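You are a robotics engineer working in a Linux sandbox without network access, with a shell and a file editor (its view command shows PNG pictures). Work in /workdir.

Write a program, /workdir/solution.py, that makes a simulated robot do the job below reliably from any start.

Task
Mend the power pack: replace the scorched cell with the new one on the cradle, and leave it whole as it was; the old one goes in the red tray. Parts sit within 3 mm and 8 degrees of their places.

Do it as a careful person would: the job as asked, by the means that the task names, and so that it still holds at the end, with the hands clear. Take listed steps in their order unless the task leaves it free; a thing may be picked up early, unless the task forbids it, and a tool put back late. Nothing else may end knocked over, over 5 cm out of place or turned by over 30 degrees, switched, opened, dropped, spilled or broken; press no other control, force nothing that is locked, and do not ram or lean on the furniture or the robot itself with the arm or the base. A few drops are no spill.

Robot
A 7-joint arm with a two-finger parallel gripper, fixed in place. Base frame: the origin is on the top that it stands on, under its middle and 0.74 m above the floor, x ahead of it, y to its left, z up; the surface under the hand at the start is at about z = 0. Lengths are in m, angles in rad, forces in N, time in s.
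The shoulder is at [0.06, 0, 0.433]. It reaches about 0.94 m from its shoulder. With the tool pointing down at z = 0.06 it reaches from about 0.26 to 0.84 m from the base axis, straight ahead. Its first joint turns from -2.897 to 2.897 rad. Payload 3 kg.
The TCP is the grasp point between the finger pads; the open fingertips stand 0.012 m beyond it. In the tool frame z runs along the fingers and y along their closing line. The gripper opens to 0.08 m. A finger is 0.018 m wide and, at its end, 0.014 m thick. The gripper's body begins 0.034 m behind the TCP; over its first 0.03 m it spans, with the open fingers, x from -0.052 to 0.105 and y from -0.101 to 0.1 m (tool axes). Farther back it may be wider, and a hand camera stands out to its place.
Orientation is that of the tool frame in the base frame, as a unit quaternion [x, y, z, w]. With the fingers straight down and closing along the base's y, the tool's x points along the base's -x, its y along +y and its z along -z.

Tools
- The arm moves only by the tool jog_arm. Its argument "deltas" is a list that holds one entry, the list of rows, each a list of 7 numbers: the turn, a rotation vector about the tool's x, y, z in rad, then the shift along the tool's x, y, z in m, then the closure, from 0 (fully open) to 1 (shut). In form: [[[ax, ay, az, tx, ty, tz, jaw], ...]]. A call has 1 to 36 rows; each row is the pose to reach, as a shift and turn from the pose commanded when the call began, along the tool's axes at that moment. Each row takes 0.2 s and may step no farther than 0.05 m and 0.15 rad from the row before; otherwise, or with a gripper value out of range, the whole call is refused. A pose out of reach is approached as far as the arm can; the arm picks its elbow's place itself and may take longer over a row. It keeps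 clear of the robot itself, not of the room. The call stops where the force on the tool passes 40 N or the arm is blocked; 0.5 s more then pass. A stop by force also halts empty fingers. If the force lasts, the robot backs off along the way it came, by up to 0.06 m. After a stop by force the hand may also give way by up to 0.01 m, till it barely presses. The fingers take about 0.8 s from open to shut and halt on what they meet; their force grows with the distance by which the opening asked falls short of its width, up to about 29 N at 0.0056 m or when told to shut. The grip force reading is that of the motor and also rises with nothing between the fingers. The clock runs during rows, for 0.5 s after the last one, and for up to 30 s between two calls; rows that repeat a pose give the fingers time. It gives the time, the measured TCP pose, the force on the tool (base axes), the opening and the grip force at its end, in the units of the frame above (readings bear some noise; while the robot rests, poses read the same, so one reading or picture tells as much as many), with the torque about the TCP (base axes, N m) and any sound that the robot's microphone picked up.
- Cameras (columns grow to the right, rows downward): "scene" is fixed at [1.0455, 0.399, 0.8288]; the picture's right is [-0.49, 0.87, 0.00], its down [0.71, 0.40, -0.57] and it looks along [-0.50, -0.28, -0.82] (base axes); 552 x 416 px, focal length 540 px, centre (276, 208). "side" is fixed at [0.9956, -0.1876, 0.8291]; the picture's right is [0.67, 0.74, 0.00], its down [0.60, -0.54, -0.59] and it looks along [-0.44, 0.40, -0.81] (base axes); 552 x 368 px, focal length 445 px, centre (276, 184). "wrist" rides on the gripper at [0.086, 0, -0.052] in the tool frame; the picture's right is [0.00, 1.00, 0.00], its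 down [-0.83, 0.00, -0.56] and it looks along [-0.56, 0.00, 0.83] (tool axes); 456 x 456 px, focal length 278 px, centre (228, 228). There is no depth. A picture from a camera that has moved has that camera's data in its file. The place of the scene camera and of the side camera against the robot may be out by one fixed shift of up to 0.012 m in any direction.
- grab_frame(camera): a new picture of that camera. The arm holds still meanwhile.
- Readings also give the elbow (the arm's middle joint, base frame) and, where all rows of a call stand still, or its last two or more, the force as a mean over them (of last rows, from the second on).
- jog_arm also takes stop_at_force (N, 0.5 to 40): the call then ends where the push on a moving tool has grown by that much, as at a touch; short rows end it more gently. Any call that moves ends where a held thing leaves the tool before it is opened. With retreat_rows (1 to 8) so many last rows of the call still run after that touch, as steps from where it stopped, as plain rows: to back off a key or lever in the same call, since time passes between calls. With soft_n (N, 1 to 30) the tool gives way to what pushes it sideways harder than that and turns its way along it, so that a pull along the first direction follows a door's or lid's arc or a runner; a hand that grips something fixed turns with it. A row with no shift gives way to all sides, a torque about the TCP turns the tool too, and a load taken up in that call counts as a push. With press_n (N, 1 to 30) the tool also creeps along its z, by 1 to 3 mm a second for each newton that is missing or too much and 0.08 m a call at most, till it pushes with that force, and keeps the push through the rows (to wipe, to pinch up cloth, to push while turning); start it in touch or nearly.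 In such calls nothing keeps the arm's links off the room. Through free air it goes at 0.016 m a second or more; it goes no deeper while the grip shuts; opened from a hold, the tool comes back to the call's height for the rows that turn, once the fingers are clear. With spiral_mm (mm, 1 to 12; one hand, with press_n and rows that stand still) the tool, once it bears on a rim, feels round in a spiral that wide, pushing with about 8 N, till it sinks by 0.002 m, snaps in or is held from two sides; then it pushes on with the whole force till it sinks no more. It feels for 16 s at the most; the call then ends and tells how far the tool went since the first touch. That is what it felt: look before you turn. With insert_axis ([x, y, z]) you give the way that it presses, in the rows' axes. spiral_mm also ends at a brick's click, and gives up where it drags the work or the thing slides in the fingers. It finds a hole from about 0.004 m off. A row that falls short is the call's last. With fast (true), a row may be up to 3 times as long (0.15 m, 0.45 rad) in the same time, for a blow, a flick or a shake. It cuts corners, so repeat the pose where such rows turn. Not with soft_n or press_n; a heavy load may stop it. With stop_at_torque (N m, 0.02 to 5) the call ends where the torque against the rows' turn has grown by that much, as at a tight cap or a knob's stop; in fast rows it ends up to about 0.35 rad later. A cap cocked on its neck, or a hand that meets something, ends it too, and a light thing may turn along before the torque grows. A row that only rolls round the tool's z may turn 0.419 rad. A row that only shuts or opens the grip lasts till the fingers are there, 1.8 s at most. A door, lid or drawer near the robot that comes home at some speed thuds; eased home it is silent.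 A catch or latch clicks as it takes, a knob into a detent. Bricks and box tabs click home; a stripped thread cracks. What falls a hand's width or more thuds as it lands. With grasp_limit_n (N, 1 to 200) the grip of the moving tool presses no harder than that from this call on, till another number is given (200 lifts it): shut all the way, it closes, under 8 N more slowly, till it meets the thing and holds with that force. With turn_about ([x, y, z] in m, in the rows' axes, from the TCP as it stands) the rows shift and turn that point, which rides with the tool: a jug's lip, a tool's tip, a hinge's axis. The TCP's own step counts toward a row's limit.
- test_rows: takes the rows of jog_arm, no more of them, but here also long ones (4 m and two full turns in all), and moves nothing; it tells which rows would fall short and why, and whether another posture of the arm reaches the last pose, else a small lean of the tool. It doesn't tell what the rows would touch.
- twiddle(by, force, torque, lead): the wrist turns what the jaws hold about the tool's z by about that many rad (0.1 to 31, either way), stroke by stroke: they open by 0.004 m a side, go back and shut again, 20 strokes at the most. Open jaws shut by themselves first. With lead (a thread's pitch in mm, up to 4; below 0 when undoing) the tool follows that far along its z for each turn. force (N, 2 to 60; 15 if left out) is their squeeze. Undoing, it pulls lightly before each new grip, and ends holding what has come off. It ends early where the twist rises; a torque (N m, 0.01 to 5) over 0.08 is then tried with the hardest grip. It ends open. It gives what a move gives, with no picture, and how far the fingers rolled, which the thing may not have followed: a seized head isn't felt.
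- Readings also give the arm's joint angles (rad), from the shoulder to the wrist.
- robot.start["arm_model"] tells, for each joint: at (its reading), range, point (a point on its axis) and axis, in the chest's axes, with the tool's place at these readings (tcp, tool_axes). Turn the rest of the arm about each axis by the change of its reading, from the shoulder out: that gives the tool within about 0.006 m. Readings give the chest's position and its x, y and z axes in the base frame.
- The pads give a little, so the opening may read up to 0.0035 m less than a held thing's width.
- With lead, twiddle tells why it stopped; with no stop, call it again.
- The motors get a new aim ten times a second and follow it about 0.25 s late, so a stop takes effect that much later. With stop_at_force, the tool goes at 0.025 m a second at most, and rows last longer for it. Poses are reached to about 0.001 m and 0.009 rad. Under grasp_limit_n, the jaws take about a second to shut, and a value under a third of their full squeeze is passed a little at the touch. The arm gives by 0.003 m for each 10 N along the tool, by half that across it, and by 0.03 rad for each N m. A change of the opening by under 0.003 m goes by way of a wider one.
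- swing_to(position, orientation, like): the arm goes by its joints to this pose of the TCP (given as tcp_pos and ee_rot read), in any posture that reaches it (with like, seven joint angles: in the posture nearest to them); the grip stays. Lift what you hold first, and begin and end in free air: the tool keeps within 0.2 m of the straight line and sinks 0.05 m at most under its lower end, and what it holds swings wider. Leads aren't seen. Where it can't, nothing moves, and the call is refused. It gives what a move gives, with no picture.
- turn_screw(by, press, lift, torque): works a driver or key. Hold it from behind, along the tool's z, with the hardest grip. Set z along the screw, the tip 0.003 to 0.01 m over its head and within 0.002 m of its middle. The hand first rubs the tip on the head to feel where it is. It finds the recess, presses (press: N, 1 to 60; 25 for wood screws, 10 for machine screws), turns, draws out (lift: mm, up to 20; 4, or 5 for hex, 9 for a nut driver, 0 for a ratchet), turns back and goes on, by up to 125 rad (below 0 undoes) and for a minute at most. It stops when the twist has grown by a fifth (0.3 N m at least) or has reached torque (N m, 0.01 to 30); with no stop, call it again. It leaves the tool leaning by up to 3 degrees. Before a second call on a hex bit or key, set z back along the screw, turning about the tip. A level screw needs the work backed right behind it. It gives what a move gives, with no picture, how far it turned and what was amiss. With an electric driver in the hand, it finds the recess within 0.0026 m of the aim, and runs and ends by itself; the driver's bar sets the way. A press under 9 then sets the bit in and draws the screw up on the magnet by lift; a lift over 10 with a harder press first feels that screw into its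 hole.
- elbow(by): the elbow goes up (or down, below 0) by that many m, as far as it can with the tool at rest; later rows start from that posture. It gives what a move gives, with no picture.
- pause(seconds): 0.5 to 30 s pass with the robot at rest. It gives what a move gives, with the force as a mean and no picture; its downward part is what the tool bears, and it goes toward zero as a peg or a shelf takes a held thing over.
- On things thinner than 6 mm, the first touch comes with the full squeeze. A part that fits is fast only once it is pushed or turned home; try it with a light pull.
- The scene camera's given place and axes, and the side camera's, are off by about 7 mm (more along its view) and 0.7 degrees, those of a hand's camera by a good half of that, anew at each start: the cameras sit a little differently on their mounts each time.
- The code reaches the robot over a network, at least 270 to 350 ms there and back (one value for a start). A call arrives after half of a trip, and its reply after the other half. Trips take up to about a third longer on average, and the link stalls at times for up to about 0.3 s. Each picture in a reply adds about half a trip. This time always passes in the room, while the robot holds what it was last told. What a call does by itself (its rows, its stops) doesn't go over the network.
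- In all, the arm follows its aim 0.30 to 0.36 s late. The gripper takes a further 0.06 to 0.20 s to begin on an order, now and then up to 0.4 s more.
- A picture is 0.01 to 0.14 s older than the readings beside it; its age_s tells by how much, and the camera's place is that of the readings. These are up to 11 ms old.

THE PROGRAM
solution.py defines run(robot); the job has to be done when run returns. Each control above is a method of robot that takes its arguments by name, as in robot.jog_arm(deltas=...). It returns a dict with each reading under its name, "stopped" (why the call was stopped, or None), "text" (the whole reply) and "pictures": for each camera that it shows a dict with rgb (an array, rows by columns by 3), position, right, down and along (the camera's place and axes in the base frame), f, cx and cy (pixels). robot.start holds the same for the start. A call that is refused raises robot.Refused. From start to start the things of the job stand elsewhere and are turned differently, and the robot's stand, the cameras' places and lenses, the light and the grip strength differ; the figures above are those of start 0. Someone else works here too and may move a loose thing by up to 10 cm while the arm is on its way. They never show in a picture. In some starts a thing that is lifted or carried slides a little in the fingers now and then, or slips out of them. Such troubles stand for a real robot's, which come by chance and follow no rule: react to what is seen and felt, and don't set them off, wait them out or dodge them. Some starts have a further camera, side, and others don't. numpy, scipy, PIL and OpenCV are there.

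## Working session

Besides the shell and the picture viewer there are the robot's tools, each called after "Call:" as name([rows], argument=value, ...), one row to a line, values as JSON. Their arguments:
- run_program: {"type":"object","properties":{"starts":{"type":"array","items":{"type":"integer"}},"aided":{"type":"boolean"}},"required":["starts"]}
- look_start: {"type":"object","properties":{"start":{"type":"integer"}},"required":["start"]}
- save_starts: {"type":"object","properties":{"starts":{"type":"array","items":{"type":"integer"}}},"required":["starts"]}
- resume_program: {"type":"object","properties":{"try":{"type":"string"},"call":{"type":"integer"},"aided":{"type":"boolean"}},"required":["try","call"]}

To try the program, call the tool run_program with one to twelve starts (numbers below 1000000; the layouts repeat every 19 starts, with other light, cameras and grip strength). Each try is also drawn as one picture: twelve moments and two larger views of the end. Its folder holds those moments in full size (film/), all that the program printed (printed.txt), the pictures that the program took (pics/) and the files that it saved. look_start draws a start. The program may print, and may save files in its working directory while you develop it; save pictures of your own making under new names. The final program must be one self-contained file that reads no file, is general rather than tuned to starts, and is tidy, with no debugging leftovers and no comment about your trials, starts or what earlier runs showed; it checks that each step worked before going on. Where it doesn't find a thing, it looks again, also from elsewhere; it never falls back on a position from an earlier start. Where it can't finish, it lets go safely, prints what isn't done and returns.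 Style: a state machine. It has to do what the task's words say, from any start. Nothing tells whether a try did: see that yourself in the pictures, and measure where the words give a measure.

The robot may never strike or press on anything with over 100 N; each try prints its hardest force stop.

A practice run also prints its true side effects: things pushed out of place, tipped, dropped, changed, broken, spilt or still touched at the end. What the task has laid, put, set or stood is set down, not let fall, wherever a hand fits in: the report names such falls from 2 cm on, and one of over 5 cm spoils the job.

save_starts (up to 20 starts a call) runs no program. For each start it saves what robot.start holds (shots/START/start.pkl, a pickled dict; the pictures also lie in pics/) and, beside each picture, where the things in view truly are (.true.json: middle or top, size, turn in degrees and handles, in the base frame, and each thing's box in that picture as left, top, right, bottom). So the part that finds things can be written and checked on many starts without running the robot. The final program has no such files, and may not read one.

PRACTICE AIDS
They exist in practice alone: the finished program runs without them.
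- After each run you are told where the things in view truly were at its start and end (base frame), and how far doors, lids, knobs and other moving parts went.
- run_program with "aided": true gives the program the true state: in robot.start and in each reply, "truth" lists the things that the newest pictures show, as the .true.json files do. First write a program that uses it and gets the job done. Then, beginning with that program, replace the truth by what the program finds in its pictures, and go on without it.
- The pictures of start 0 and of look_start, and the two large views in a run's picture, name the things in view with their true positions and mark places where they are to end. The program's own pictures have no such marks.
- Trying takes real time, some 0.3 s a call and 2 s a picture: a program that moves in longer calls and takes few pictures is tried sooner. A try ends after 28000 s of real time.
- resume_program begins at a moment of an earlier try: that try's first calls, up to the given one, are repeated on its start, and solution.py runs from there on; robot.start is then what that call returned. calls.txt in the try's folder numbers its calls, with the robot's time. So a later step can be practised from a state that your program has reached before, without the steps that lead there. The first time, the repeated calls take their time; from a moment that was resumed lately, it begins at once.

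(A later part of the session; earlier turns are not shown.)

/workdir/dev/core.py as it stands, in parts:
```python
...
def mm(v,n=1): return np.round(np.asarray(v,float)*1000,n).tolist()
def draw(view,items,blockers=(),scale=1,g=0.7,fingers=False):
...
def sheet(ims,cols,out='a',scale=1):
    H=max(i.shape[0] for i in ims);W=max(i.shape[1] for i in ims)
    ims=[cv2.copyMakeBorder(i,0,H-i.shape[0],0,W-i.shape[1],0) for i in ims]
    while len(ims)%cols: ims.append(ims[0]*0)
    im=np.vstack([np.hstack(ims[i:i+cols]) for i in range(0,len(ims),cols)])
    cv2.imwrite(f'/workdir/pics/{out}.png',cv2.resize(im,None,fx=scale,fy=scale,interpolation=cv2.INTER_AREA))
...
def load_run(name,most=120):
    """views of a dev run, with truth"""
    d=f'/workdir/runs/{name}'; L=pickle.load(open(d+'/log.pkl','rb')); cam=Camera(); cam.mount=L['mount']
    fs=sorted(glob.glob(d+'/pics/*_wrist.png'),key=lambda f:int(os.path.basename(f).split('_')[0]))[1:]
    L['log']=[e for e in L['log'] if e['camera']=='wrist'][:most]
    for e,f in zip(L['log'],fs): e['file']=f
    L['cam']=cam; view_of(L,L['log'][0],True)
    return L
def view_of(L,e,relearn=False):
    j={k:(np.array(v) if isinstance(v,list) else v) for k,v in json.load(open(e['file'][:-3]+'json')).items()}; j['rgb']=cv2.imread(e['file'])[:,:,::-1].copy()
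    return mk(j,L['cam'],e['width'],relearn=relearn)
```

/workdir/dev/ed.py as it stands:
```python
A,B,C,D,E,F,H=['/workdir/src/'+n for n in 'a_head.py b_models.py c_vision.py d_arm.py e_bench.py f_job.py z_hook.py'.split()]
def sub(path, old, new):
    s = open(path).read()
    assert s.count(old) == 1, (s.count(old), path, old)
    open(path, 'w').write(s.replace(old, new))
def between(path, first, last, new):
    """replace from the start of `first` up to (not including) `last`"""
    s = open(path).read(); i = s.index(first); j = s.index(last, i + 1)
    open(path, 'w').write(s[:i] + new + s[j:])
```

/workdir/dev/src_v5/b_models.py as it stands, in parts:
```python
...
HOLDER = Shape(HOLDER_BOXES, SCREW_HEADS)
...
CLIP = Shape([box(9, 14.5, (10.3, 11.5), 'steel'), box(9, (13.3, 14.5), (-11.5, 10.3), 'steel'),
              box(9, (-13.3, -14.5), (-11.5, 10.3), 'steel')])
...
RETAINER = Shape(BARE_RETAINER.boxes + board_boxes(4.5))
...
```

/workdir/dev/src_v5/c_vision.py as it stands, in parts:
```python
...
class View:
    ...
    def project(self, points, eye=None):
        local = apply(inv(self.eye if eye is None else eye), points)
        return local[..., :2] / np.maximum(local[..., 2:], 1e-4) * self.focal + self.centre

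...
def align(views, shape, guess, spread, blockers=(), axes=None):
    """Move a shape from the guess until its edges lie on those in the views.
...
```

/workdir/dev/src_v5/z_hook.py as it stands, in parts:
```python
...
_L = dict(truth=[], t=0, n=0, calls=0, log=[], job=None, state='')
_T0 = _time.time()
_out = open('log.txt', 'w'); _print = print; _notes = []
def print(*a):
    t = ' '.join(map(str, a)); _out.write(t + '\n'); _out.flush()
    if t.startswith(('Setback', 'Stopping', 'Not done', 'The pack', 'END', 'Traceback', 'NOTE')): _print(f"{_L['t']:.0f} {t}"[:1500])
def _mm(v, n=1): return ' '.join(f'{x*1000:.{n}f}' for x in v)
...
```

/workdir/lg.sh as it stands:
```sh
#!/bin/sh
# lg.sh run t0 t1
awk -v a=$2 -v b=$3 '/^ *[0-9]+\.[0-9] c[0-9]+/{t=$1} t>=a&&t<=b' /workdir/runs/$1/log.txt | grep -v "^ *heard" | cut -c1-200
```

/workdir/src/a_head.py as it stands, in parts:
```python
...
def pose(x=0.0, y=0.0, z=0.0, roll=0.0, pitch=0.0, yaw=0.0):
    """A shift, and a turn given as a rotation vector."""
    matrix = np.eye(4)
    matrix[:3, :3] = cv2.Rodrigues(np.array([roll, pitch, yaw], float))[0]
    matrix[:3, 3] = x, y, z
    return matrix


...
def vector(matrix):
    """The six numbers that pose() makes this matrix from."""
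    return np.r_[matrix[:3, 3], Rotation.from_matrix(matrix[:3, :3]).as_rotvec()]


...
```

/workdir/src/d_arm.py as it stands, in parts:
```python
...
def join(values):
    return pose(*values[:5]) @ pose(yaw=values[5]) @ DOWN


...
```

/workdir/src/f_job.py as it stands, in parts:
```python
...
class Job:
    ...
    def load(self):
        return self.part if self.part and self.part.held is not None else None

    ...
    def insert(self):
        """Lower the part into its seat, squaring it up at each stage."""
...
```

Call:
run_program(starts=[100,101,102,103,104,107,108,113,114,115,116,118], aided=true)

```text
start 100: the program ran to its end; ended at 1551 s after 570 calls; force stops 2, the hardest at 40 N; side effects: none; picture: runs/046_start100/film.png
truly, at the start (base frame, m): cell middle [0.273, -0.139, 0.013], turned 152.0 degrees; battery cover middle [0.435, 0.131, 0.032], turned -135.0 degrees; scrap top [0.644, 0.339, 0.004], turned -135.0 degrees; red tray middle [0.644, 0.339, 0.011], turned -135.0 degrees; leaflet middle [0.678, -0.105, 0.133], turned -139.0 degrees
truly, at the end (base frame, m): cell middle [0.51, 0.207, 0.024], turned -135.0 degrees; cell middle [0.459, 0.156, 0.024], turned -135.0 degrees; cell middle [0.41, 0.106, 0.024], turned -135.0 degrees; cell middle [0.359, 0.055, 0.024], turned -135.0 degrees; cell retainer middle [0.423, 0.142, 0.029], turned -135.0 degrees; protection board middle [0.389, 0.172, 0.005], turned -128.0 degrees; steel clip middle [0.378, 0.258, 0.011], turned -135.0 degrees; steel clip middle [0.307, 0.187, 0.011], turned -135.0 degrees; battery cover middle [0.294, 0.301, 0.017], turned -135.0 degrees; scorched cell middle [0.649, 0.341, 0.013], turned -150.0 degrees; scrap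 top [0.644, 0.339, 0.004], turned -135.0 degrees; cradle middle [0.228, -0.096, 0.008], turned -96.0 degrees; red tray middle [0.644, 0.339, 0.011], turned -135.0 degrees; leaflet middle [0.678, -0.105, 0.133], turned -139.0 degrees
268 NOTE inject ('retainer', 'seat', -0.022)
277 Setback: the part left the fingers.
308 NOTE retainer lies (0.6 -15.6 29.0 | 0 0 1) tilt 56 [0.016, 0.043] -> next_step true-est[0.2 -1.5 -0.5 yaw 0.1 tilt 56]
369 NOTE board lies (3.5 -60.9 5.0 | 0 0 123) tilt 0 [0.0, 0.01] -> next_step true-est[1.8 -0.5 -0.0 yaw 0.5 tilt 0]
389 Setback: the fingers met something over the retainer.
445 Setback: the fingers met something over the retainer.
484 Setback: the fingers met something over the retainer.
538 Setback: the fingers met something over the retainer.
591 Setback: the fingers met something over the retainer.
646 Setback: the fingers met something over the retainer.
686 Setback: the fingers met something over the retainer.
725 Setback: the fingers met something over the retainer.
786 Setback: the fingers met something over the retainer.
826 Setback: the fingers met something over the retainer.
885 Setback: the fingers met something over the retainer.
928 Setback: the fingers met something over the retainer.
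974 Setback: the fingers met something over the retainer.
1018 Setback: the fingers met something over the retainer.
1062 Setback: the fingers met something over the retainer.
1122 Setback: the fingers met something over the retainer.
1190 Setback: the fingers met something over the retainer.
1250 Setback: the fingers met something over the retainer.
1296 Setback: the fingers met something over the retainer.
1343 Setback: the fingers met something over the retainer.
1390 Setback: the fingers met something over the retainer.
1433 Setback: the fingers met something over the retainer.
1483 Setback: the fingers met something over the retainer.
1547 Setback: the fingers met something over the retainer.
1551 Not done: the retainer is not in its seat; the board is not in its seat; the clip is not in its seat; the clip is not in its seat; the cover is not in its seat.
1551 END t 1551.1 calls 549 pics 147 setbacks 25

start 101: the program ran to its end; ended at 1223 s after 423 calls; force stops 1, the hardest at 40 N; side effects: none; picture: runs/046_start101/film.png
truly, at the start (base frame, m): cell middle [0.256, 0.27, 0.009], turned -60.0 degrees; battery cover middle [0.506, 0.201, 0.032], turned -135.0 degrees; scrap top [0.714, 0.41, 0.004], turned -135.0 degrees; red tray middle [0.714, 0.41, 0.011], turned -135.0 degrees; leaflet middle [0.683, -0.006, 0.133], turned -115.0 degrees; cradle middle [0.297, 0.014, 0.008], turned -135.0 degrees
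truly, at the end (base frame, m): cell middle [0.581, 0.277, 0.024], turned -135.0 degrees; cell middle [0.256, 0.27, 0.009], turned -60.0 degrees; cell middle [0.481, 0.176, 0.024], turned -135.0 degrees; cell middle [0.43, 0.126, 0.024], turned -135.0 degrees; cell retainer middle [0.494, 0.213, 0.029], turned -135.0 degrees; protection board middle [0.428, 0.271, 0.005], turned -126.0 degrees; steel clip middle [0.443, 0.336, 0.011], turned -135.0 degrees; steel clip middle [0.371, 0.264, 0.011], turned -135.0 degrees; battery cover middle [0.421, 0.428, 0.017], turned -135.0 degrees; scorched cell middle [0.531, 0.227, 0.024], turned -135.0 degrees; scrap top [0.714, 0.41, 0.004], turned -135.0 degrees; leaflet middle [0.683, -0.006, 0.133], turned -115.0 degrees; red tray middle [0.714, 0.41, 0.011], turned -135.0 degrees; cradle middle [0.297, 0.014, 0.008], turned -135.0 degrees
56 Setback: the cover is not in the fingers.
57 Setback: the part left the fingers.
149 Setback: the clip is not in the fingers.
150 Setback: the part left the fingers.
219 NOTE inject ('retainer', 'aside', -0.022)
227 Setback: the part left the fingers.
257 NOTE retainer lies (-0.6 -17.4 29.0 | 0 0 0) tilt 56 [0.016, 0.043] -> next_step true-est[0.1 -0.8 -1.6 yaw -0.0 tilt 56]
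318 NOTE board lies (5.1 -105.1 5.0 | 0 0 157) tilt 180 [0.0, 0.01] -> next_step true-est[-0.0 0.4 -0.1 yaw 0.3 tilt 180]
337 Setback: the fingers met something over the retainer.
374 Setback: the fingers met something over the retainer.
413 Setback: the fingers met something over the retainer.
452 Setback: the fingers met something over the retainer.
490 Setback: the fingers met something over the retainer.
544 Setback: the fingers met something over the retainer.
584 Setback: the fingers met something over the retainer.
632 Setback: the fingers met something over the retainer.
676 Setback: the fingers met something over the retainer.
734 Setback: the fingers met something over the retainer.
775 Setback: the fingers met something over the retainer.
816 Setback: the fingers met something over the retainer.
858 Setback: the fingers met something over the retainer.
902 Setback: the fingers met something over the retainer.
964 Setback: the fingers met something over the retainer.
1006 Setback: the fingers met something over the retainer.
1049 Setback: the fingers met something over the retainer.
1101 Setback: the fingers met something over the retainer.
1162 Setback: the fingers met something over the retainer.
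1219 Setback: the fingers met something over the retainer.
1223 Not done: the scorched cell is not in its tray; the new cell is not in its seat; the retainer is not in its seat; the board is not in its seat; the clip is not in its seat; the clip is not in its seat; the cover is not in its seat.
1223 END t 1223.0 calls 419 pics 122 setbacks 25

start 102: the program ran to its end; ended at 1274 s after 555 calls; force stops 0; side effects: none; picture: runs/046_start102/film.png
truly, at the start (base frame, m): cell middle [-0.042, 0.377, 0.009], turned -32.0 degrees; battery cover middle [0.115, 0.45, 0.032], turned -90.0 degrees; scrap top [0.115, 0.745, 0.004], turned -90.0 degrees; leaflet middle [0.353, 0.408, 0.133], turned -80.0 degrees
truly, at the end (base frame, m): cell middle [0.115, 0.485, 0.024], turned -90.0 degrees; battery cover middle [0.115, 0.45, 0.032], turned -90.0 degrees; scorched cell middle [0.118, 0.756, 0.013], turned -93.0 degrees; scrap top [0.119, 0.746, 0.004], turned -88.0 degrees; leaflet middle [0.353, 0.408, 0.133], turned -80.0 degrees; cradle middle [0.1, 0.17, 0.008], turned -90.0 degrees; red tray middle [0.119, 0.746, 0.011], turned -88.0 degrees
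265 NOTE inject ('retainer', 'seat', -0.028)
273 Setback: the part left the fingers.
304 NOTE retainer lies (-4.2 -78.1 7.0 | 0 0 -0) tilt 174 [0.0, 0.015] -> next_step true-est[0.7 -0.4 -4.8 yaw 0.5 tilt 174]
364 NOTE board lies (-6.2 -110.1 8.0 | 0 0 -332) tilt 169 [-0.008, 0.023] -> next_step true-est[-0.2 -0.5 -0.6 yaw -0.3 tilt 169]
385 Setback: the fingers met something over the retainer.
424 Setback: the retainer needs a better grip.
477 Setback: the fingers met something over the retainer.
738 Setback: the retainer had fallen over.
836 Setback: the retainer had fallen over.
874 Setback: the fingers met something over the retainer.
944 Setback: the fingers did not close on the board.
985 Setback: the board needs a better grip.
1042 Setback: the board had fallen over.
1085 Setback: the board had fallen over.
1274 The pack is mended.
1274 END t 1273.9 calls 546 pics 150 setbacks 11

start 103: the program ran to its end; ended at 1734 s after 647 calls; force stops 0; side effects: bp retainer is still touched; picture: runs/046_start103/film.png
truly, at the start (base frame, m): cell middle [0.123, 0.344, 0.009], turned -39.0 degrees; battery cover middle [0.329, 0.378, 0.032], turned -135.0 degrees; scrap top [0.538, 0.587, 0.004], turned -135.0 degrees; leaflet middle [0.568, 0.164, 0.133], turned -124.0 degrees; tape measure middle [0.325, -0.155, 0.033], turned -160.0 degrees
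truly, at the end (base frame, m): cell middle [0.404, 0.454, 0.024], turned -135.0 degrees; cell middle [0.354, 0.403, 0.024], turned -135.0 degrees; cell retainer middle [0.385, 0.631, 0.011], turned -135.0 degrees; protection board middle [0.273, 0.465, 0.005], turned -133.0 degrees; steel clip middle [0.266, 0.513, 0.011], turned -136.0 degrees; battery cover middle [0.192, 0.551, 0.017], turned -135.0 degrees; scorched cell middle [0.544, 0.592, 0.013], turned -130.0 degrees; scrap top [0.538, 0.587, 0.004], turned -135.0 degrees; red tray middle [0.538, 0.587, 0.011], turned -135.0 degrees
61 Setback: the part left the fingers.
92 NOTE cover lies (-5.8 -60.9 17.0 | 0 0 1) tilt 0 [0.0, 0.034] -> next_step true-est[-0.4 -0.8 -0.2 yaw -0.1 tilt 0]
115 Setback: the cover lay too close to something.
242 NOTE inject ('retainer', 'aside', -0.028)
249 Setback: the part left the fingers.
281 NOTE retainer lies (-22.7 -86.3 11.0 | 0 0 -17) tilt 152 [-0.001, 0.022] -> next_step true-est[1.2 -1.0 -4.1 yaw 0.3 tilt 152]
422 NOTE board lies (-23.4 -101.2 5.0 | 0 0 -17) tilt 180 [0.0, 0.01] -> next_step true-est[-0.6 -0.4 -0.2 yaw 0.6 tilt 180]
443 Setback: the fingers did not close on the retainer.
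479 Setback: the fingers met something over the retainer.
515 Setback: the fingers met something over the retainer.
552 Setback: the fingers met something over the retainer.
595 Setback: the fingers met something over the retainer.
802 Setback: the fingers met something over the retainer.
1733 Traceback (most recent call last):
  File "solution.py", line 1725, in run
    _main(j, r)
    ~~~~~^^^^^^
  File "<string>", line 1, in _main
  File "solution.py", line 1007, in run
    state = state()
  File "solution.py", line 1670, in g
    sr = self.searches; r = f(self)
                            ~^^^^^^
  File "solution.py", line 1431, in set_down
    arm.feel(raised(tool, -0.012), 3, 0.002)
    ~~~~~~~~^^^^^^^^^^^^^^^^^^^^^^^^^^^^^^^^
  File "solution.py", line 1686, in _feel2
    r = _feel(self, goal, force, *a)
  File "solution.py", line 683, in feel
    return self.follow(line(self.aim, goal, step), stop_at_force=force)
           ~~~~~~~~~~~^^^^^^^^^^^^^^^^^^^^^^^^^^^^^^^^^^^^^^^^^^^^^^^^^
  File "solution.py", line 628, in follow
    self.note(self.robot.jog_arm(deltas=self.rows(part), **options))
              ~~~~~~~~~~~~~~~~~~^^^^^^^^^^^^^^^^^^^^^^^^^^^^^^^^^^^
  File "solution.py", line 1642, in call
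    if _time.time() - _T0 > 2200 or _L["calls"] > 800: raise RuntimeError('dev limit')
                                                       ^^^^^^^^^^^^^^^^^^^^^^^^^^^^^^^
RuntimeError: dev limit

1733 END t 1733.4 calls 630 pics 194 setbacks 9

start 104: the program ran to its end; ended at 1573 s after 622 calls; force stops 6, the hardest at 40 N; side effects: none; picture: runs/046_start104/film.png
truly, at the start (base frame, m): cell middle [0.293, 0.204, 0.009], turned 127.0 degrees; battery cover middle [0.47, 0.166, 0.032], turned -135.0 degrees; scrap top [0.679, 0.375, 0.004], turned -135.0 degrees; leaflet middle [0.633, 0.026, 0.133], turned -145.0 degrees; cradle middle [0.262, -0.021, 0.008], turned -135.0 degrees; tape measure middle [0.467, -0.368, 0.033], turned -160.0 degrees
truly, at the end (base frame, m): cell middle [0.495, 0.191, 0.024], turned -135.0 degrees; cell retainer middle [0.535, 0.413, 0.006], turned -136.0 degrees; protection board middle [0.439, 0.265, 0.005], turned -140.0 degrees; steel clip middle [0.407, 0.301, 0.011], turned -135.0 degrees; steel clip middle [0.357, 0.251, 0.011], turned -135.0 degrees; battery cover middle [0.323, 0.344, 0.017], turned -135.0 degrees; scorched cell middle [0.687, 0.373, 0.013], turned -149.0 degrees; scrap top [0.679, 0.375, 0.004], turned -135.0 degrees; red tray middle [0.679, 0.375, 0.011], turned -135.0 degrees; leaflet middle [0.633, 0.026, 0.133], turned -145.0 degrees
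223 Setback: the fingers did not close on the new cell.
275 NOTE new cell lies (165.0 -183.2 9.0 | 0 0 2881) tilt 173 [-0.001, 0.019] -> next_step true-est[-0.7 -0.3 -0.5 yaw -0.4 tilt 173]
305 Setback: the new cell needs a better grip.
387 NOTE inject ('retainer', 'seat', -0.034)
395 Setback: the part left the fingers.
425 NOTE retainer lies (-45.8 -70.2 9.0 | 0 0 -16) tilt 161 [0.0, 0.019] -> next_step true-est[-0.3 -0.1 -4.2 yaw -0.1 tilt 161]
484 NOTE board lies (-47.2 -91.5 6.0 | 0 0 -139) tilt 175 [-0.003, 0.015] -> next_step true-est[-0.5 -0.1 -0.5 yaw 0.0 tilt 175]
517 Setback: the fingers met something over the retainer.
569 Setback: the fingers met something over the retainer.
621 Setback: the fingers met something over the retainer.
658 Setback: the fingers met something over the retainer.
703 Setback: the fingers met something over the retainer.
745 Setback: the fingers met something over the retainer.
789 Setback: the fingers met something over the retainer.
832 Setback: the fingers met something over the retainer.
872 Setback: the fingers met something over the retainer.
920 Setback: the fingers met something over the retainer.
972 Setback: the fingers met something over the retainer.
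1018 Setback: the fingers met something over the retainer.
1060 Setback: the fingers met something over the retainer.
1102 Setback: the fingers met something over the retainer.
1145 Setback: the fingers met something over the retainer.
1196 Setback: the fingers met something over the retainer.
1243 Setback: the fingers met something over the retainer.
1293 Setback: the fingers met something over the retainer.
1346 Setback: the fingers met something over the retainer.
1451 Setback: the retainer had fallen over.
1495 Setback: the retainer needs a better grip.
1569 Setback: the retainer had fallen over.
1573 Not done: the retainer is not in its seat; the board is not in its seat; the clip is not in its seat; the clip is not in its seat; the cover is not in its seat.
1573 END t 1572.7 calls 573 pics 165 setbacks 25

start 107: the program ran to its end; ended at 996 s after 317 calls; force stops 0; side effects: none; picture: runs/046_start107/film.png
truly, at the start (base frame, m): cell middle [0.461, 0.341, 0.009], turned -66.0 degrees; battery cover middle [0.47, 0.166, 0.032], turned -135.0 degrees; scrap top [0.679, 0.375, 0.004], turned -135.0 degrees; leaflet middle [0.628, -0.046, 0.133], turned -136.0 degrees; tape measure middle [0.467, -0.368, 0.033], turned -160.0 degrees; cradle middle [0.262, -0.021, 0.008], turned -135.0 degrees
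truly, at the end (base frame, m): cell middle [0.461, 0.341, 0.009], turned -66.0 degrees; cell retainer middle [0.471, 0.166, 0.033], turned -135.0 degrees; battery cover middle [0.326, 0.341, 0.017], turned -135.0 degrees; scrap top [0.679, 0.375, 0.004], turned -135.0 degrees; red tray middle [0.679, 0.375, 0.011], turned -135.0 degrees
112 Setback: the part left the fingers.
983 Stopping: the clip is nowhere to be seen.
996 Not done: the scorched cell is not in its tray; the new cell is not in its seat; the clip is not in its seat; the clip is not in its seat; the cover is not in its seat.
996 END t 996.2 calls 317 pics 124 setbacks 1

start 108: the program ran to its end; ended at 764 s after 328 calls; force stops 0; side effects: none; picture: runs/046_start108/film.png
truly, at the start (base frame, m): cell middle [0.139, 0.496, 0.009], turned -12.0 degrees; battery cover middle [0.329, 0.378, 0.032], turned -135.0 degrees; scrap top [0.537, 0.587, 0.004], turned -135.0 degrees
truly, at the end (base frame, m): cell middle [0.355, 0.403, 0.024], turned -135.0 degrees; cell retainer middle [0.329, 0.378, 0.033], turned -135.0 degrees; protection board middle [0.287, 0.488, 0.005], turned -134.0 degrees; steel clip middle [0.215, 0.563, 0.011], turned -135.0 degrees; steel clip middle [0.195, 0.542, 0.011], turned -135.0 degrees; battery cover middle [0.248, 0.488, 0.017], turned -134.0 degrees; scorched cell middle [0.539, 0.592, 0.013], turned -129.0 degrees; scrap top [0.537, 0.587, 0.004], turned -135.0 degrees; leaflet middle [0.465, 0.193, 0.133], turned -152.0 degrees; cradle middle [0.12, 0.191, 0.008], turned -135.0 degrees; red tray middle [0.537, 0.587, 0.011], turned -135.0 degrees
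259 Setback: the new cell did not go in.
289 NOTE inject ('retainer', 'seat', -0.046)
299 Setback: the part left the fingers.
329 NOTE retainer lies (-31.1 -67.0 6.0 | 0 0 -17) tilt 180 [0.0, 0.013] -> next_step true-est[-0.8 -0.2 -2.0 yaw 0.3 tilt 180]
387 NOTE board lies (-45.9 -100.2 5.0 | 0 0 18) tilt 180 [0.0, 0.01] -> next_step true-est[0.1 -0.3 0.0 yaw -0.0 tilt 180]
407 Setback: the retainer lay too close to something.
459 Setback: the fingers met something over the retainer.
501 Setback: the fingers met something over the retainer.
540 Setback: the retainer needs a better grip.
592 Setback: the fingers met something over the retainer.
649 Setback: the retainer had fallen over.
696 Setback: the retainer had fallen over.
756 Stopping: the fingers can neither get round the board nor move it.
764 Not done: the board is not in its seat; the clip is not in its seat; the clip is not in its seat; the cover is not in its seat.
764 END t 764.1 calls 321 pics 93 setbacks 9

start 113: the program ran to its end; ended at 976 s after 441 calls; force stops 0; side effects: none; picture: runs/046_start113/film.png
truly, at the start (base frame, m): cell middle [0.331, 0.295, 0.009], turned 42.0 degrees; battery cover middle [0.435, 0.272, 0.032], turned -135.0 degrees; scrap top [0.644, 0.481, 0.004], turned -135.0 degrees; cradle middle [0.226, 0.085, 0.008], turned -135.0 degrees
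truly, at the end (base frame, m): cell middle [0.46, 0.297, 0.024], turned -135.0 degrees; battery cover middle [0.435, 0.272, 0.032], turned -135.0 degrees; scorched cell middle [0.654, 0.482, 0.013], turned -141.0 degrees; scrap top [0.644, 0.481, 0.004], turned -135.0 degrees; cradle middle [0.226, 0.085, 0.008], turned -135.0 degrees; leaflet middle [0.709, 0.143, 0.133], turned -140.0 degrees; red tray middle [0.644, 0.481, 0.011], turned -135.0 degrees
133 NOTE inject ('retainer', 'aside', -0.022)
143 Setback: the part left the fingers.
173 NOTE retainer lies (-33.2 -73.8 8.0 | 0 0 -16) tilt 0 [0.002, 0.015] -> next_step true-est[0.5 -0.2 -0.1 yaw 0.4 tilt 0]
480 NOTE new cell lies (58.1 -142.3 9.0 | 0 0 3125) tilt 47 [-0.004, 0.022] -> next_step true-est[0.0 0.6 -0.4 yaw -0.2 tilt 47]
598 NOTE board lies (-39.6 -73.1 5.0 | 0 0 -16) tilt 180 [0.0, 0.009] -> next_step true-est[-0.2 0.1 -0.0 yaw 0.5 tilt 180]
616 Setback: the board needs a better grip.
677 Setback: the board had fallen over.
709 Setback: the fingers met something over the board.
760 Setback: the board had fallen over.
846 NOTE clip lies (-17.6 -102.0 11.0 | 0 0 19) tilt 0 [0.0, 0.023] -> next_step true-est[0.1 -0.6 -0.5 yaw 0.1 tilt 0]
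976 The pack is mended.
976 END t 976.2 calls 438 pics 133 setbacks 5

start 114: the program ran to its end; ended at 1342 s after 483 calls; force stops 0; side effects: none; picture: runs/046_start114/film.png
truly, at the start (base frame, m): cell middle [0.318, -0.06, 0.009], turned 108.0 degrees; battery cover middle [0.5, 0.135, 0.032], turned 180.0 degrees; scrap top [0.795, 0.135, 0.004], turned 180.0 degrees; leaflet middle [0.583, -0.181, 0.133], turned 174.0 degrees
truly, at the end (base frame, m): cell middle [0.606, 0.135, 0.024], turned 180.0 degrees; cell middle [0.535, 0.135, 0.024], turned -180.0 degrees; cell middle [0.465, 0.135, 0.024], turned -180.0 degrees; cell middle [0.393, 0.135, 0.024], turned 180.0 degrees; cell retainer middle [0.504, 0.162, 0.024], turned 180.0 degrees; protection board middle [0.504, 0.166, 0.03], turned 180.0 degrees; steel clip middle [0.549, 0.275, 0.011], turned -180.0 degrees; steel clip middle [0.449, 0.275, 0.011], turned -180.0 degrees; battery cover middle [0.521, 0.355, 0.017], turned 180.0 degrees; scorched cell middle [0.804, 0.132, 0.013], turned -170.0 degrees; scrap top [0.795, 0.135, 0.004], turned -180.0 degrees; cradle middle [0.22, 0.15, 0.008], turned 180.0 degrees; red tray middle [0.795, 0.135, 0.011], turned -180.0 degrees; leaflet middle [0.583, -0.181, 0.133], turned 174.0 degrees
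251 Setback: the new cell needs a better grip.
326 NOTE inject ('retainer', 'seat', -0.028)
334 Setback: the part left the fingers.
365 NOTE retainer lies (-5.7 -26.8 24.0 | 0 0 1) tilt 32 [0.012, 0.035] -> next_step true-est[-0.5 -1.4 0.6 yaw 0.1 tilt 32]
383 Setback: the fingers met something over the retainer.
424 Setback: the fingers met something over the retainer.
460 Setback: the fingers met something over the retainer.
496 Setback: the fingers met something over the retainer.
531 Setback: the fingers met something over the retainer.
574 Setback: the fingers met something over the retainer.
617 Setback: the fingers met something over the retainer.
657 Setback: the fingers met something over the retainer.
694 Setback: the fingers met something over the retainer.
732 Setback: the fingers met something over the retainer.
777 Setback: the fingers met something over the retainer.
831 Setback: the fingers met something over the retainer.
871 Setback: the fingers met something over the retainer.
913 Setback: the fingers met something over the retainer.
960 Setback: the fingers met something over the retainer.
1011 Setback: the fingers met something over the retainer.
1069 Setback: the fingers met something over the retainer.
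1111 Setback: the fingers met something over the retainer.
1162 Setback: the fingers met something over the retainer.
1209 Setback: the fingers met something over the retainer.
1251 Setback: the fingers met something over the retainer.
1295 Setback: the fingers met something over the retainer.
1338 Setback: the fingers met something over the retainer.
1342 Not done: the retainer is not in its seat; the clip is not in its seat; the clip is not in its seat; the cover is not in its seat.
1342 END t 1341.5 calls 481 pics 141 setbacks 25

start 115: the program ran to its end; ended at 1352 s after 567 calls; force stops 0; side effects: none; picture: runs/046_start115/film.png
truly, at the start (base frame, m): cell middle [0.294, -0.036, 0.009], turned 114.0 degrees; battery cover middle [0.5, 0.135, 0.032], turned 180.0 degrees; scrap top [0.795, 0.135, 0.004], turned 180.0 degrees; leaflet middle [0.595, -0.168, 0.133], turned -167.0 degrees; cradle middle [0.22, 0.15, 0.008], turned 180.0 degrees; red tray middle [0.795, 0.135, 0.011], turned 180.0 degrees
truly, at the end (base frame, m): cell middle [0.535, 0.135, 0.024], turned -180.0 degrees; battery cover middle [0.5, 0.135, 0.032], turned 180.0 degrees; scorched cell middle [0.801, 0.132, 0.013], turned -170.0 degrees; scrap top [0.795, 0.135, 0.004], turned -180.0 degrees; cradle middle [0.22, 0.15, 0.008], turned 180.0 degrees; leaflet middle [0.595, -0.168, 0.133], turned -167.0 degrees; red tray middle [0.795, 0.135, 0.011], turned -180.0 degrees
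142 NOTE inject ('retainer', 'aside', -0.028)
150 Setback: the part left the fingers.
182 NOTE retainer lies (-9.9 -81.9 6.0 | 0 0 -192) tilt 180 [0.0, 0.013] -> next_step true-est[-0.8 -0.1 -2.1 yaw 0.1 tilt 180]
230 Setback: the fingers did not close on the retainer.
280 Setback: the fingers did not close on the retainer.
324 Setback: the fingers did not close on the retainer.
600 Setback: the retainer had fallen over.
641 Setback: the retainer had fallen over.
794 Setback: the retainer had fallen over.
837 Setback: the retainer had fallen over.
1046 Setback: the retainer had fallen over.
1088 Setback: the retainer had fallen over.
1161 Setback: the board had fallen over.
1352 The pack is mended.
1352 END t 1352.2 calls 565 pics 147 setbacks 11

start 116: the program ran to its end; ended at 865 s after 367 calls; force stops 0; side effects: none; picture: runs/046_start116/film.png
truly, at the start (base frame, m): cell middle [0.235, 0.039, 0.009], turned 73.0 degrees; battery cover middle [0.435, 0.131, 0.032], turned -135.0 degrees; scrap top [0.643, 0.339, 0.004], turned -135.0 degrees; leaflet middle [0.686, -0.019, 0.133], turned -125.0 degrees; cradle middle [0.226, -0.057, 0.008], turned -135.0 degrees
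truly, at the end (base frame, m): cell middle [0.459, 0.156, 0.024], turned -135.0 degrees; cell retainer middle [0.435, 0.131, 0.033], turned -135.0 degrees; protection board middle [0.376, 0.194, 0.005], turned -135.0 degrees; steel clip middle [0.372, 0.266, 0.011], turned -135.0 degrees; steel clip middle [0.301, 0.195, 0.011], turned -134.0 degrees; battery cover middle [0.294, 0.301, 0.017], turned -135.0 degrees; scorched cell middle [0.647, 0.339, 0.013], turned -150.0 degrees; scrap top [0.643, 0.339, 0.004], turned -135.0 degrees; cradle middle [0.226, -0.057, 0.008], turned -135.0 degrees; leaflet middle [0.686, -0.019, 0.133], turned -125.0 degrees; red tray middle [0.643, 0.339, 0.011], turned -135.0 degrees
238 Setback: the new cell needs a better grip.
317 NOTE inject ('retainer', 'seat', -0.034)
325 Setback: the part left the fingers.
356 NOTE retainer lies (-5.3 -85.8 13.0 | 0 0 1) tilt 176 [0.004, 0.021] -> next_step true-est[-0.1 -1.2 -2.5 yaw -0.0 tilt 176]
556 Setback: something lies under the retainer.
755 Setback: the retainer had fallen over.
797 Setback: the retainer had fallen over.
859 Stopping: the fingers can neither get round the board nor move it.
865 Not done: the board is not in its seat; the clip is not in its seat; the clip is not in its seat; the cover is not in its seat.
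865 END t 865.1 calls 358 pics 117 setbacks 5

start 118: the program ran to its end; ended at 925 s after 423 calls; force stops 0; side effects: none; picture: runs/046_start118/film.png
truly, at the start (base frame, m): cell middle [0.42, 0.375, 0.009], turned -8.0 degrees; battery cover middle [0.47, 0.166, 0.032], turned -135.0 degrees; scrap top [0.679, 0.375, 0.004], turned -135.0 degrees
truly, at the end (base frame, m): cell middle [0.495, 0.191, 0.024], turned -135.0 degrees; battery cover middle [0.47, 0.166, 0.032], turned -135.0 degrees; scorched cell middle [0.689, 0.372, 0.013], turned -147.0 degrees; scrap top [0.682, 0.373, 0.004], turned -133.0 degrees; cradle middle [0.262, -0.021, 0.008], turned -135.0 degrees; leaflet middle [0.679, -0.049, 0.133], turned -128.0 degrees; red tray middle [0.682, 0.373, 0.011], turned -133.0 degrees
276 NOTE inject ('retainer', 'seat', -0.04)
284 Setback: the part left the fingers.
314 NOTE retainer lies (-4.6 -77.1 11.0 | 0 0 18) tilt 152 [-0.001, 0.022] -> next_step true-est[-0.3 -0.8 -1.1 yaw -0.4 tilt 152]
373 NOTE board lies (-4.6 -91.3 5.0 | 0 0 18) tilt 180 [0.0, 0.01] -> next_step true-est[0.6 -0.4 0.1 yaw -0.5 tilt 180]
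450 Setback: the retainer had fallen over.
489 Setback: the retainer needs a better grip.
555 Setback: the retainer had fallen over.
632 Setback: the board had fallen over.
669 Setback: the board needs a better grip.
753 Setback: the board had fallen over.
925 The pack is mended.
925 END t 925.0 calls 423 pics 110 setbacks 7
```

```bash
cd /workdir; python3 - <<'EOF'
import sys; sys.path.insert(0,'dev')
from ed import *
sub(H, """    if t.startswith(('Setback', 'Stopping', 'Not done', 'The pack', 'END', 'Traceback', 'NOTE')): _print(f"{_L['t']:.0f} {t}"[:1500])""",
"""    if t.startswith('Setback'):
        _SB[t[9:-1]] = _SB.get(t[9:-1], 0) + 1
    elif t.startswith('END'): _print(t, '; '.join(f'{n}x {k}' for k, n in _SB.items()).replace('the ', ''))
    elif t.startswith('NOTE') and 'lies' in t: _print(f"{_L['t']:.0f} " + _re.sub(r' \\[.*', '', t[5:]))
    elif t.startswith('Traceback'): _print(t[-350:])
    elif t.startswith(('Stopping', 'The pack', 'NOTE')): _print(f"{_L['t']:.0f} {t}"[:1500])
    elif t.startswith('Not done'): _print('Not done')""")
sub(H, "_notes = []", "_SB = {}")
EOF
./lg.sh 046_start104 425 425 | tail -2;  ./lg.sh 046_start104 484 620 | grep -v "fit#.*true-est.*tilt 1[67][0-9]" | head -40; ./lg.sh 046_start108 420 545 | grep -A6 -E "locate|grasp" | grep -v identify | cut -c1-150| head -40
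```

```text
 484.0 c232 locate retainer seat
      test_rows short None
      q jog_arm [0.96, 0.51, -0.46, 2.63, 1.62, 0.64, -1.78] elbow [0.22, 0.16, 0.68]
 495.2 c234 grasp retainer seat
      test_rows short None
      q jog_arm [1.01, 0.34, -0.53, 2.71, 1.46, 0.6, -1.65] elbow [0.19, 0.13, 0.71]
      q swing_to [1.01, 0.16, -0.43, 2.73, 1.12, 0.31, -1.43] elbow [0.16, 0.09, 0.74]
      q swing_to [1.01, 0.01, -0.46, 2.69, 0.81, 0.44, -1.23] elbow [0.13, 0.05, 0.75]
      q swing_to [0.84, -0.13, -0.3, 2.62, 0.5, 0.63, -1.02] elbow [0.1, 0.01, 0.76]
      q swing_to [0.81, -0.24, -0.23, 2.54, 0.29, 0.81, -0.81] elbow [0.07, -0.01, 0.76]
      q swing_to [0.79, -0.25, -0.17, 2.53, 0.21, 0.84, -0.61] elbow [0.07, -0.01, 0.76]
      q swing_to [0.77, -0.25, -0.11, 2.52, 0.14, 0.87, -0.41] elbow [0.07, -0.01, 0.76]
      q swing_to [0.75, -0.26, -0.05, 2.51, 0.06, 0.88, -0.2] elbow [0.06, -0.0, 0.76]
      q swing_to [0.73, -0.25, 0.0, 2.5, 0.0, 0.89, 0.0] elbow [0.06, 0.0, 0.76]
      q jog_arm [0.49, 0.59, -0.0, 2.46, 1.1, 0.44, -1.37] elbow [0.27, 0.11, 0.65]
      q jog_arm [0.46, 0.66, 0.03, 2.42, 1.15, 0.41, -1.42] elbow [0.29, 0.12, 0.63]
      touch 6 at 0.6 -0.8 8.4 from goal
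Setback: the fingers met something over the retainer.
 517.0 c245 recover retainer seat
      q jog_arm [0.46, 0.66, 0.03, 2.43, 1.14, 0.41, -1.42] elbow [0.29, 0.12, 0.63]
 520.0 c247 identify retainer seat
 532.2 c253 locate retainer seat
      test_rows short None
      q jog_arm [0.74, 0.47, -0.26, 2.63, 1.57, 0.54, -1.78] elbow [0.23, 0.13, 0.68]
 545.0 c255 grasp retainer seat
      test_rows short None
      q jog_arm [0.76, 0.3, -0.29, 2.72, 1.41, 0.52, -1.63] elbow [0.2, 0.1, 0.71]
      q swing_to [0.87, 0.13, -0.3, 2.77, 1.1, 0.28, -1.42] elbow [0.15, 0.08, 0.74]
      q swing_to [0.87, -0.04, -0.31, 2.74, 0.79, 0.4, -1.22] elbow [0.12, 0.03, 0.75]
      q swing_to [0.68, -0.16, -0.13, 2.66, 0.49, 0.61, -1.01] elbow [0.09, 0.01, 0.76]
      q swing_to [0.65, -0.27, -0.07, 2.57, 0.32, 0.8, -0.82] elbow [0.06, -0.01, 0.76]
      q swing_to [0.63, -0.27, -0.01, 2.55, 0.24, 0.83, -0.63] elbow [0.06, -0.0, 0.76]
      q swing_to [0.68, -0.26, -0.02, 2.53, 0.15, 0.86, -0.42] elbow [0.06, -0.0, 0.76]
      q swing_to [0.73, -0.26, -0.04, 2.52, 0.06, 0.87, -0.2] elbow [0.06, -0.0, 0.76]
      q swing_to [0.71, -0.25, 0.02, 2.5, 0.01, 0.9, -0.0] elbow [0.06, 0.0, 0.76]
      q jog_arm [0.51, 0.6, -0.01, 2.42, 1.43, 0.44, -1.65] elbow [0.27, 0.12, 0.65]
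      q jog_arm [0.51, 0.6, -0.01, 2.43, 1.44, 0.44, -1.65] elbow [0.28, 0.12, 0.65]
      q jog_arm [0.51, 0.6, -0.01, 2.43, 1.44, 0.44, -1.65] elbow [0.27, 0.12, 0.65]
      q jog_arm [0.5, 0.66, 0.0, 2.39, 1.48, 0.43, -1.7] elbow [0.29, 0.12, 0.64]
      touch 6 at -1.1 0.1 13.0 from goal
 442.5 c201 locate retainer seat
      test_rows short None
      fit#63 0.66 moved[4.3 -0.1 -0.0 -0.0 0.6 -1.5] (-76.9 -86.8 12.7 | 2756 22 1) true-est[-3.9 -0.4 -6.7 yaw 0.1 tilt 180]
 451.6 c203 grasp retainer seat
      test_rows short None
      touch 6 at 0.1 0.0 4.1 from goal
Setback: the fingers met something over the retainer.
 459.1 c205 recover retainer seat
      fit#66 0.73 moved[-3.4 -0.2 4.9 -6.9 2.3 -1.7] (-80.2 -87.1 9.4 | -7 2 14) true-est[-0.5 -0.2 -3.4 yaw 0.2 tilt 180]
--
 475.3 c213 locate retainer seat
      test_rows short row 3, 4, 5, 6, 7 (row 3: joint 7 at its end (1 is at the shoulder); short by 0.005 m and 1.484 rad; another posture of the arm 
      fit#67 0.65 moved[5.6 1.4 0.6 0.0 -0.8 1.8] (-75.3 -88.3 12.6 | 2740 18 -1) true-est[-5.4 1.1 -6.6 yaw 0.3 tilt 180]
 487.7 c215 grasp retainer seat
      test_rows short None
      touch 6 at -0.1 0.2 4.6 from goal
Setback: the fingers met something over the retainer.
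 501.2 c218 recover retainer seat
      fit#70 0.70 moved[-12.5 1.0 5.0 -9.4 0.7 0.9] (-87.8 -87.4 9.5 | -9 1 14) true-est[7.1 0.0 -3.5 yaw 0.2 tilt 180]
--
 519.6 c227 locate retainer seat
      fit#71 0.97 moved[-4.0 -0.3 0.0 0.0 0.0 -0.5] (-83.9 -87.0 8.0 | 3142 22 0) true-est[3.2 -0.3 -2.0 yaw 0.2 tilt 180]
 529.9 c229 grasp retainer seat
      held 107.1 0.0 9.2 3132.4 -0.0 239.7 w 0.0235
 538.4 c232 lift retainer seat
      fit#72 0.91 moved[3.3 0.6 -0.6 0.0 -0.3 3.5] (-81.7 -86.5 45.8 | -3139 -17 1) true-est[0.2 -0.1 -2.8 yaw 0.4 tilt 180]
 540.0 c234 carry retainer seat
Setback: the retainer needs a better grip.
 540.0 c234 recover retainer aside
```

```bash
cd /workdir; ./lg.sh 046_start107 100 330 | cut -c1-260 | head -50; tail -30 runs/046_start107/printed.txt | cut -c1-200 | grep -i clip | head -3; python3 - <<'EOF'
import pickle,numpy as np
L=pickle.load(open('/workdir/runs/046_start107/log.pkl','rb'))
from numpy.linalg import inv
last=None
for e in L['log']:
    c=[(np.round((inv(L['pack'])@np.r_[t['centre'],1])[:3]*1000).tolist(),t['tilt']) for t in (e['truth'] or []) if t['name']=='steel clip']
    if c!=last: print(e['n'],e['state'],c)
    last=c
    if e['n']>40: break
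EOF
```

```text
 100.6 c48 grasp clip aside
      q jog_arm [-0.07, 0.6, 0.08, 2.54, -1.42, 0.04, 0.64] elbow [0.31, -0.01, 0.65]
      q jog_arm [-0.01, 0.69, 0.02, 2.45, -1.66, 0.01, 0.88] elbow [0.33, -0.0, 0.62]
      q jog_arm [-0.01, 0.69, 0.02, 2.46, -1.65, 0.01, 0.88] elbow [0.33, -0.0, 0.63]
      held -0.3 -0.0 -7.2 0.0 -2.3 -0.0 w 0.0282
 108.6 c51 lift clip aside
      q jog_arm [-0.01, 0.67, 0.02, 2.48, -1.61, 0.01, 0.83] elbow [0.32, -0.0, 0.63]
      q jog_arm [-0.06, 0.58, 0.06, 2.56, -1.41, 0.04, 0.63] elbow [0.3, -0.01, 0.65]
      STOP call 53 t 112.0: stopped in row 3: the held thing left the tool; the commanded pose is now the measured one w 0.0
Setback: the part left the fingers.
 112.0 c53 recover clip aside
      q jog_arm [-0.22, 0.43, 0.23, 2.68, -1.13, 0.11, 0.36] elbow [0.26, -0.02, 0.69]
 113.4 c54 search clip aside
      last (105.0 1.1 54.5 | -1 -4 -14)
      leads (170.6 -32.8 0.0 | 0 0 1819) (105.0 1.1 11.5 | 0 0 -14) (-21.7 167.9 0.0 | 0 0 2604) (236.4 176.3 0.0 | 0 0 -14) (106.5 -28.0 26.5 | 0 0 0) (99.2 -205.8 0.0 | 0 0 1033) (122.2 162.9 0.0 | 
 125.2 c60 identify clip aside
 141.9 c67 identify clip aside
 167.4 c74 identify clip aside
      fit#28 0.64 moved[4.2 10.4 24.9 34.5 50.7 -133.9] (-46.4 178.6 38.2 | 121 -1518 -89) true-est[226.1 79.7 -10.2 yaw 68.1 tilt 0]
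 193.3 c81 identify clip aside
 213.2 c87 identify clip aside
 238.1 c94 identify clip aside
 264.3 c101 identify clip aside
      fit#40 0.64 moved[-8.2 -13.2 7.2 -17.9 2.3 82.7] (129.7 176.0 40.8 | -2191 126 -2197) true-est[180.9 -11.6 -12.8 yaw 92.0 tilt 0]
 284.0 c107 identify clip aside
 305.8 c114 search clip aside
      last (105.0 1.1 11.5 | 0 0 -14)
      leads (42.3 -196.0 0.0 | 0 0 1557) (-203.7 26.4 0.0 | 0 0 1557) (170.6 -32.8 0.0 | 0 0 1819) (89.4 -259.7 0.0 | 0 0 2081) (105.0 1.1 11.5 | 0 0 -14) (-108.7 166.1 0.0 | 0 0 1557) (-162.2 -13.2 0
 327.7 c121 identify clip aside
983 Stopping: the clip is nowhere to be seen.
996 Not done: the scorched cell is not in its tray; the new cell is not in its seat; the clip is not in its seat; the clip is not in its seat; the cover is not in its seat.
1 survey []
13 locate [([-105.0, -2.0, 27.0], 0)]
14 lift [([-106.0, -0.0, 53.0], 0)]
15 set_down [([-38.0, -136.0, 31.0], 0)]
16 locate [([-38.0, -136.0, 11.0], 0), ([108.0, -3.0, 27.0], 0)]
17 search [([-38.0, -136.0, 11.0], 0), ([108.0, -3.0, 28.0], 0)]
20 identify [([108.0, -3.0, 28.0], 0)]
26 identify [([-38.0, -136.0, 11.0], 0), ([108.0, -3.0, 28.0], 0)]
28 identify [([108.0, -3.0, 28.0], 0)]
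34 identify [([-38.0, -136.0, 11.0], 0), ([108.0, -3.0, 28.0], 0)]
35 identify [([-38.0, -136.0, 11.0], 0)]
38 identify [([-38.0, -136.0, 11.0], 0), ([108.0, -3.0, 28.0], 0)]
40 identify [([108.0, -3.0, 28.0], 0)]
41 identify [([-38.0, -136.0, 11.0], 0), ([108.0, -3.0, 28.0], 0)]
```

```bash
cd /workdir/dev; cat > m3.py <<'EOF'
from core import *
L=load_run('046_start107',60); pack=L['pack']
es=[e for e in L['log'] if e['n'] in (23,24,25,16)]
views=[view_of(L,e) for e in es]
t=[t for t in es[1]['truth'] if t['name']=='steel clip'][-1]
T=pose(*np.array(t['centre'])+L['offset'],yaw=math.radians(t['yaw']))
bl=[(HOLDER,pack),(RETAINER,pack@pose(z=0.0315))]
for vs in (views[:1],views[1:],views[1:2],views[2:3],views[3:]):
    f=align(vs,CLIP,T,(0.003,0.003,0.003,0.03,0.03,0.1),bl); print('%.2f'%f.support,mm(vector(inv(pack)@f.pose)))
g=pack@pose(0.105,0.001,0.0115+0.036)
for k in range(3):
    f=align(views[1:],CLIP,g,(0.02,0.015,0.01,0.25,0.15,0.3),bl); print('wide %.2f'%f.support,mm(vector(inv(pack)@f.pose)))
ims=[]
for v in views:
    im=draw(v,[(CLIP,T)],bl,scale=3); c=(v.project(T[:3,3])*3).astype(int); ims.append(cv2.getRectSubPix(im,(400,400),tuple(map(float,c))))
sheet(ims,4)
EOF
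python3 m3.py
```

```text
0.82 [108.2, -0.1, 29.7, -3.9, -2.0, -3.9]
0.39 [110.9, -3.6, 30.3, 9.8, 13.6, -38.1]
0.82 [106.1, -0.8, 29.5, -17.5, -0.4, -7.0]
0.79 [110.6, 0.1, 29.7, 1.3, 11.2, -14.2]
0.59 [111.1, -3.8, 30.2, -2.1, -1.6, -39.2]
wide 0.41 [113.7, -2.4, 40.3, 39.3, -159.8, -14.4]
wide 0.40 [114.0, 0.2, 41.1, 122.3, -180.1, -41.4]
wide 0.41 [113.9, 0.2, 41.2, 125.8, -170.8, -36.9]
```

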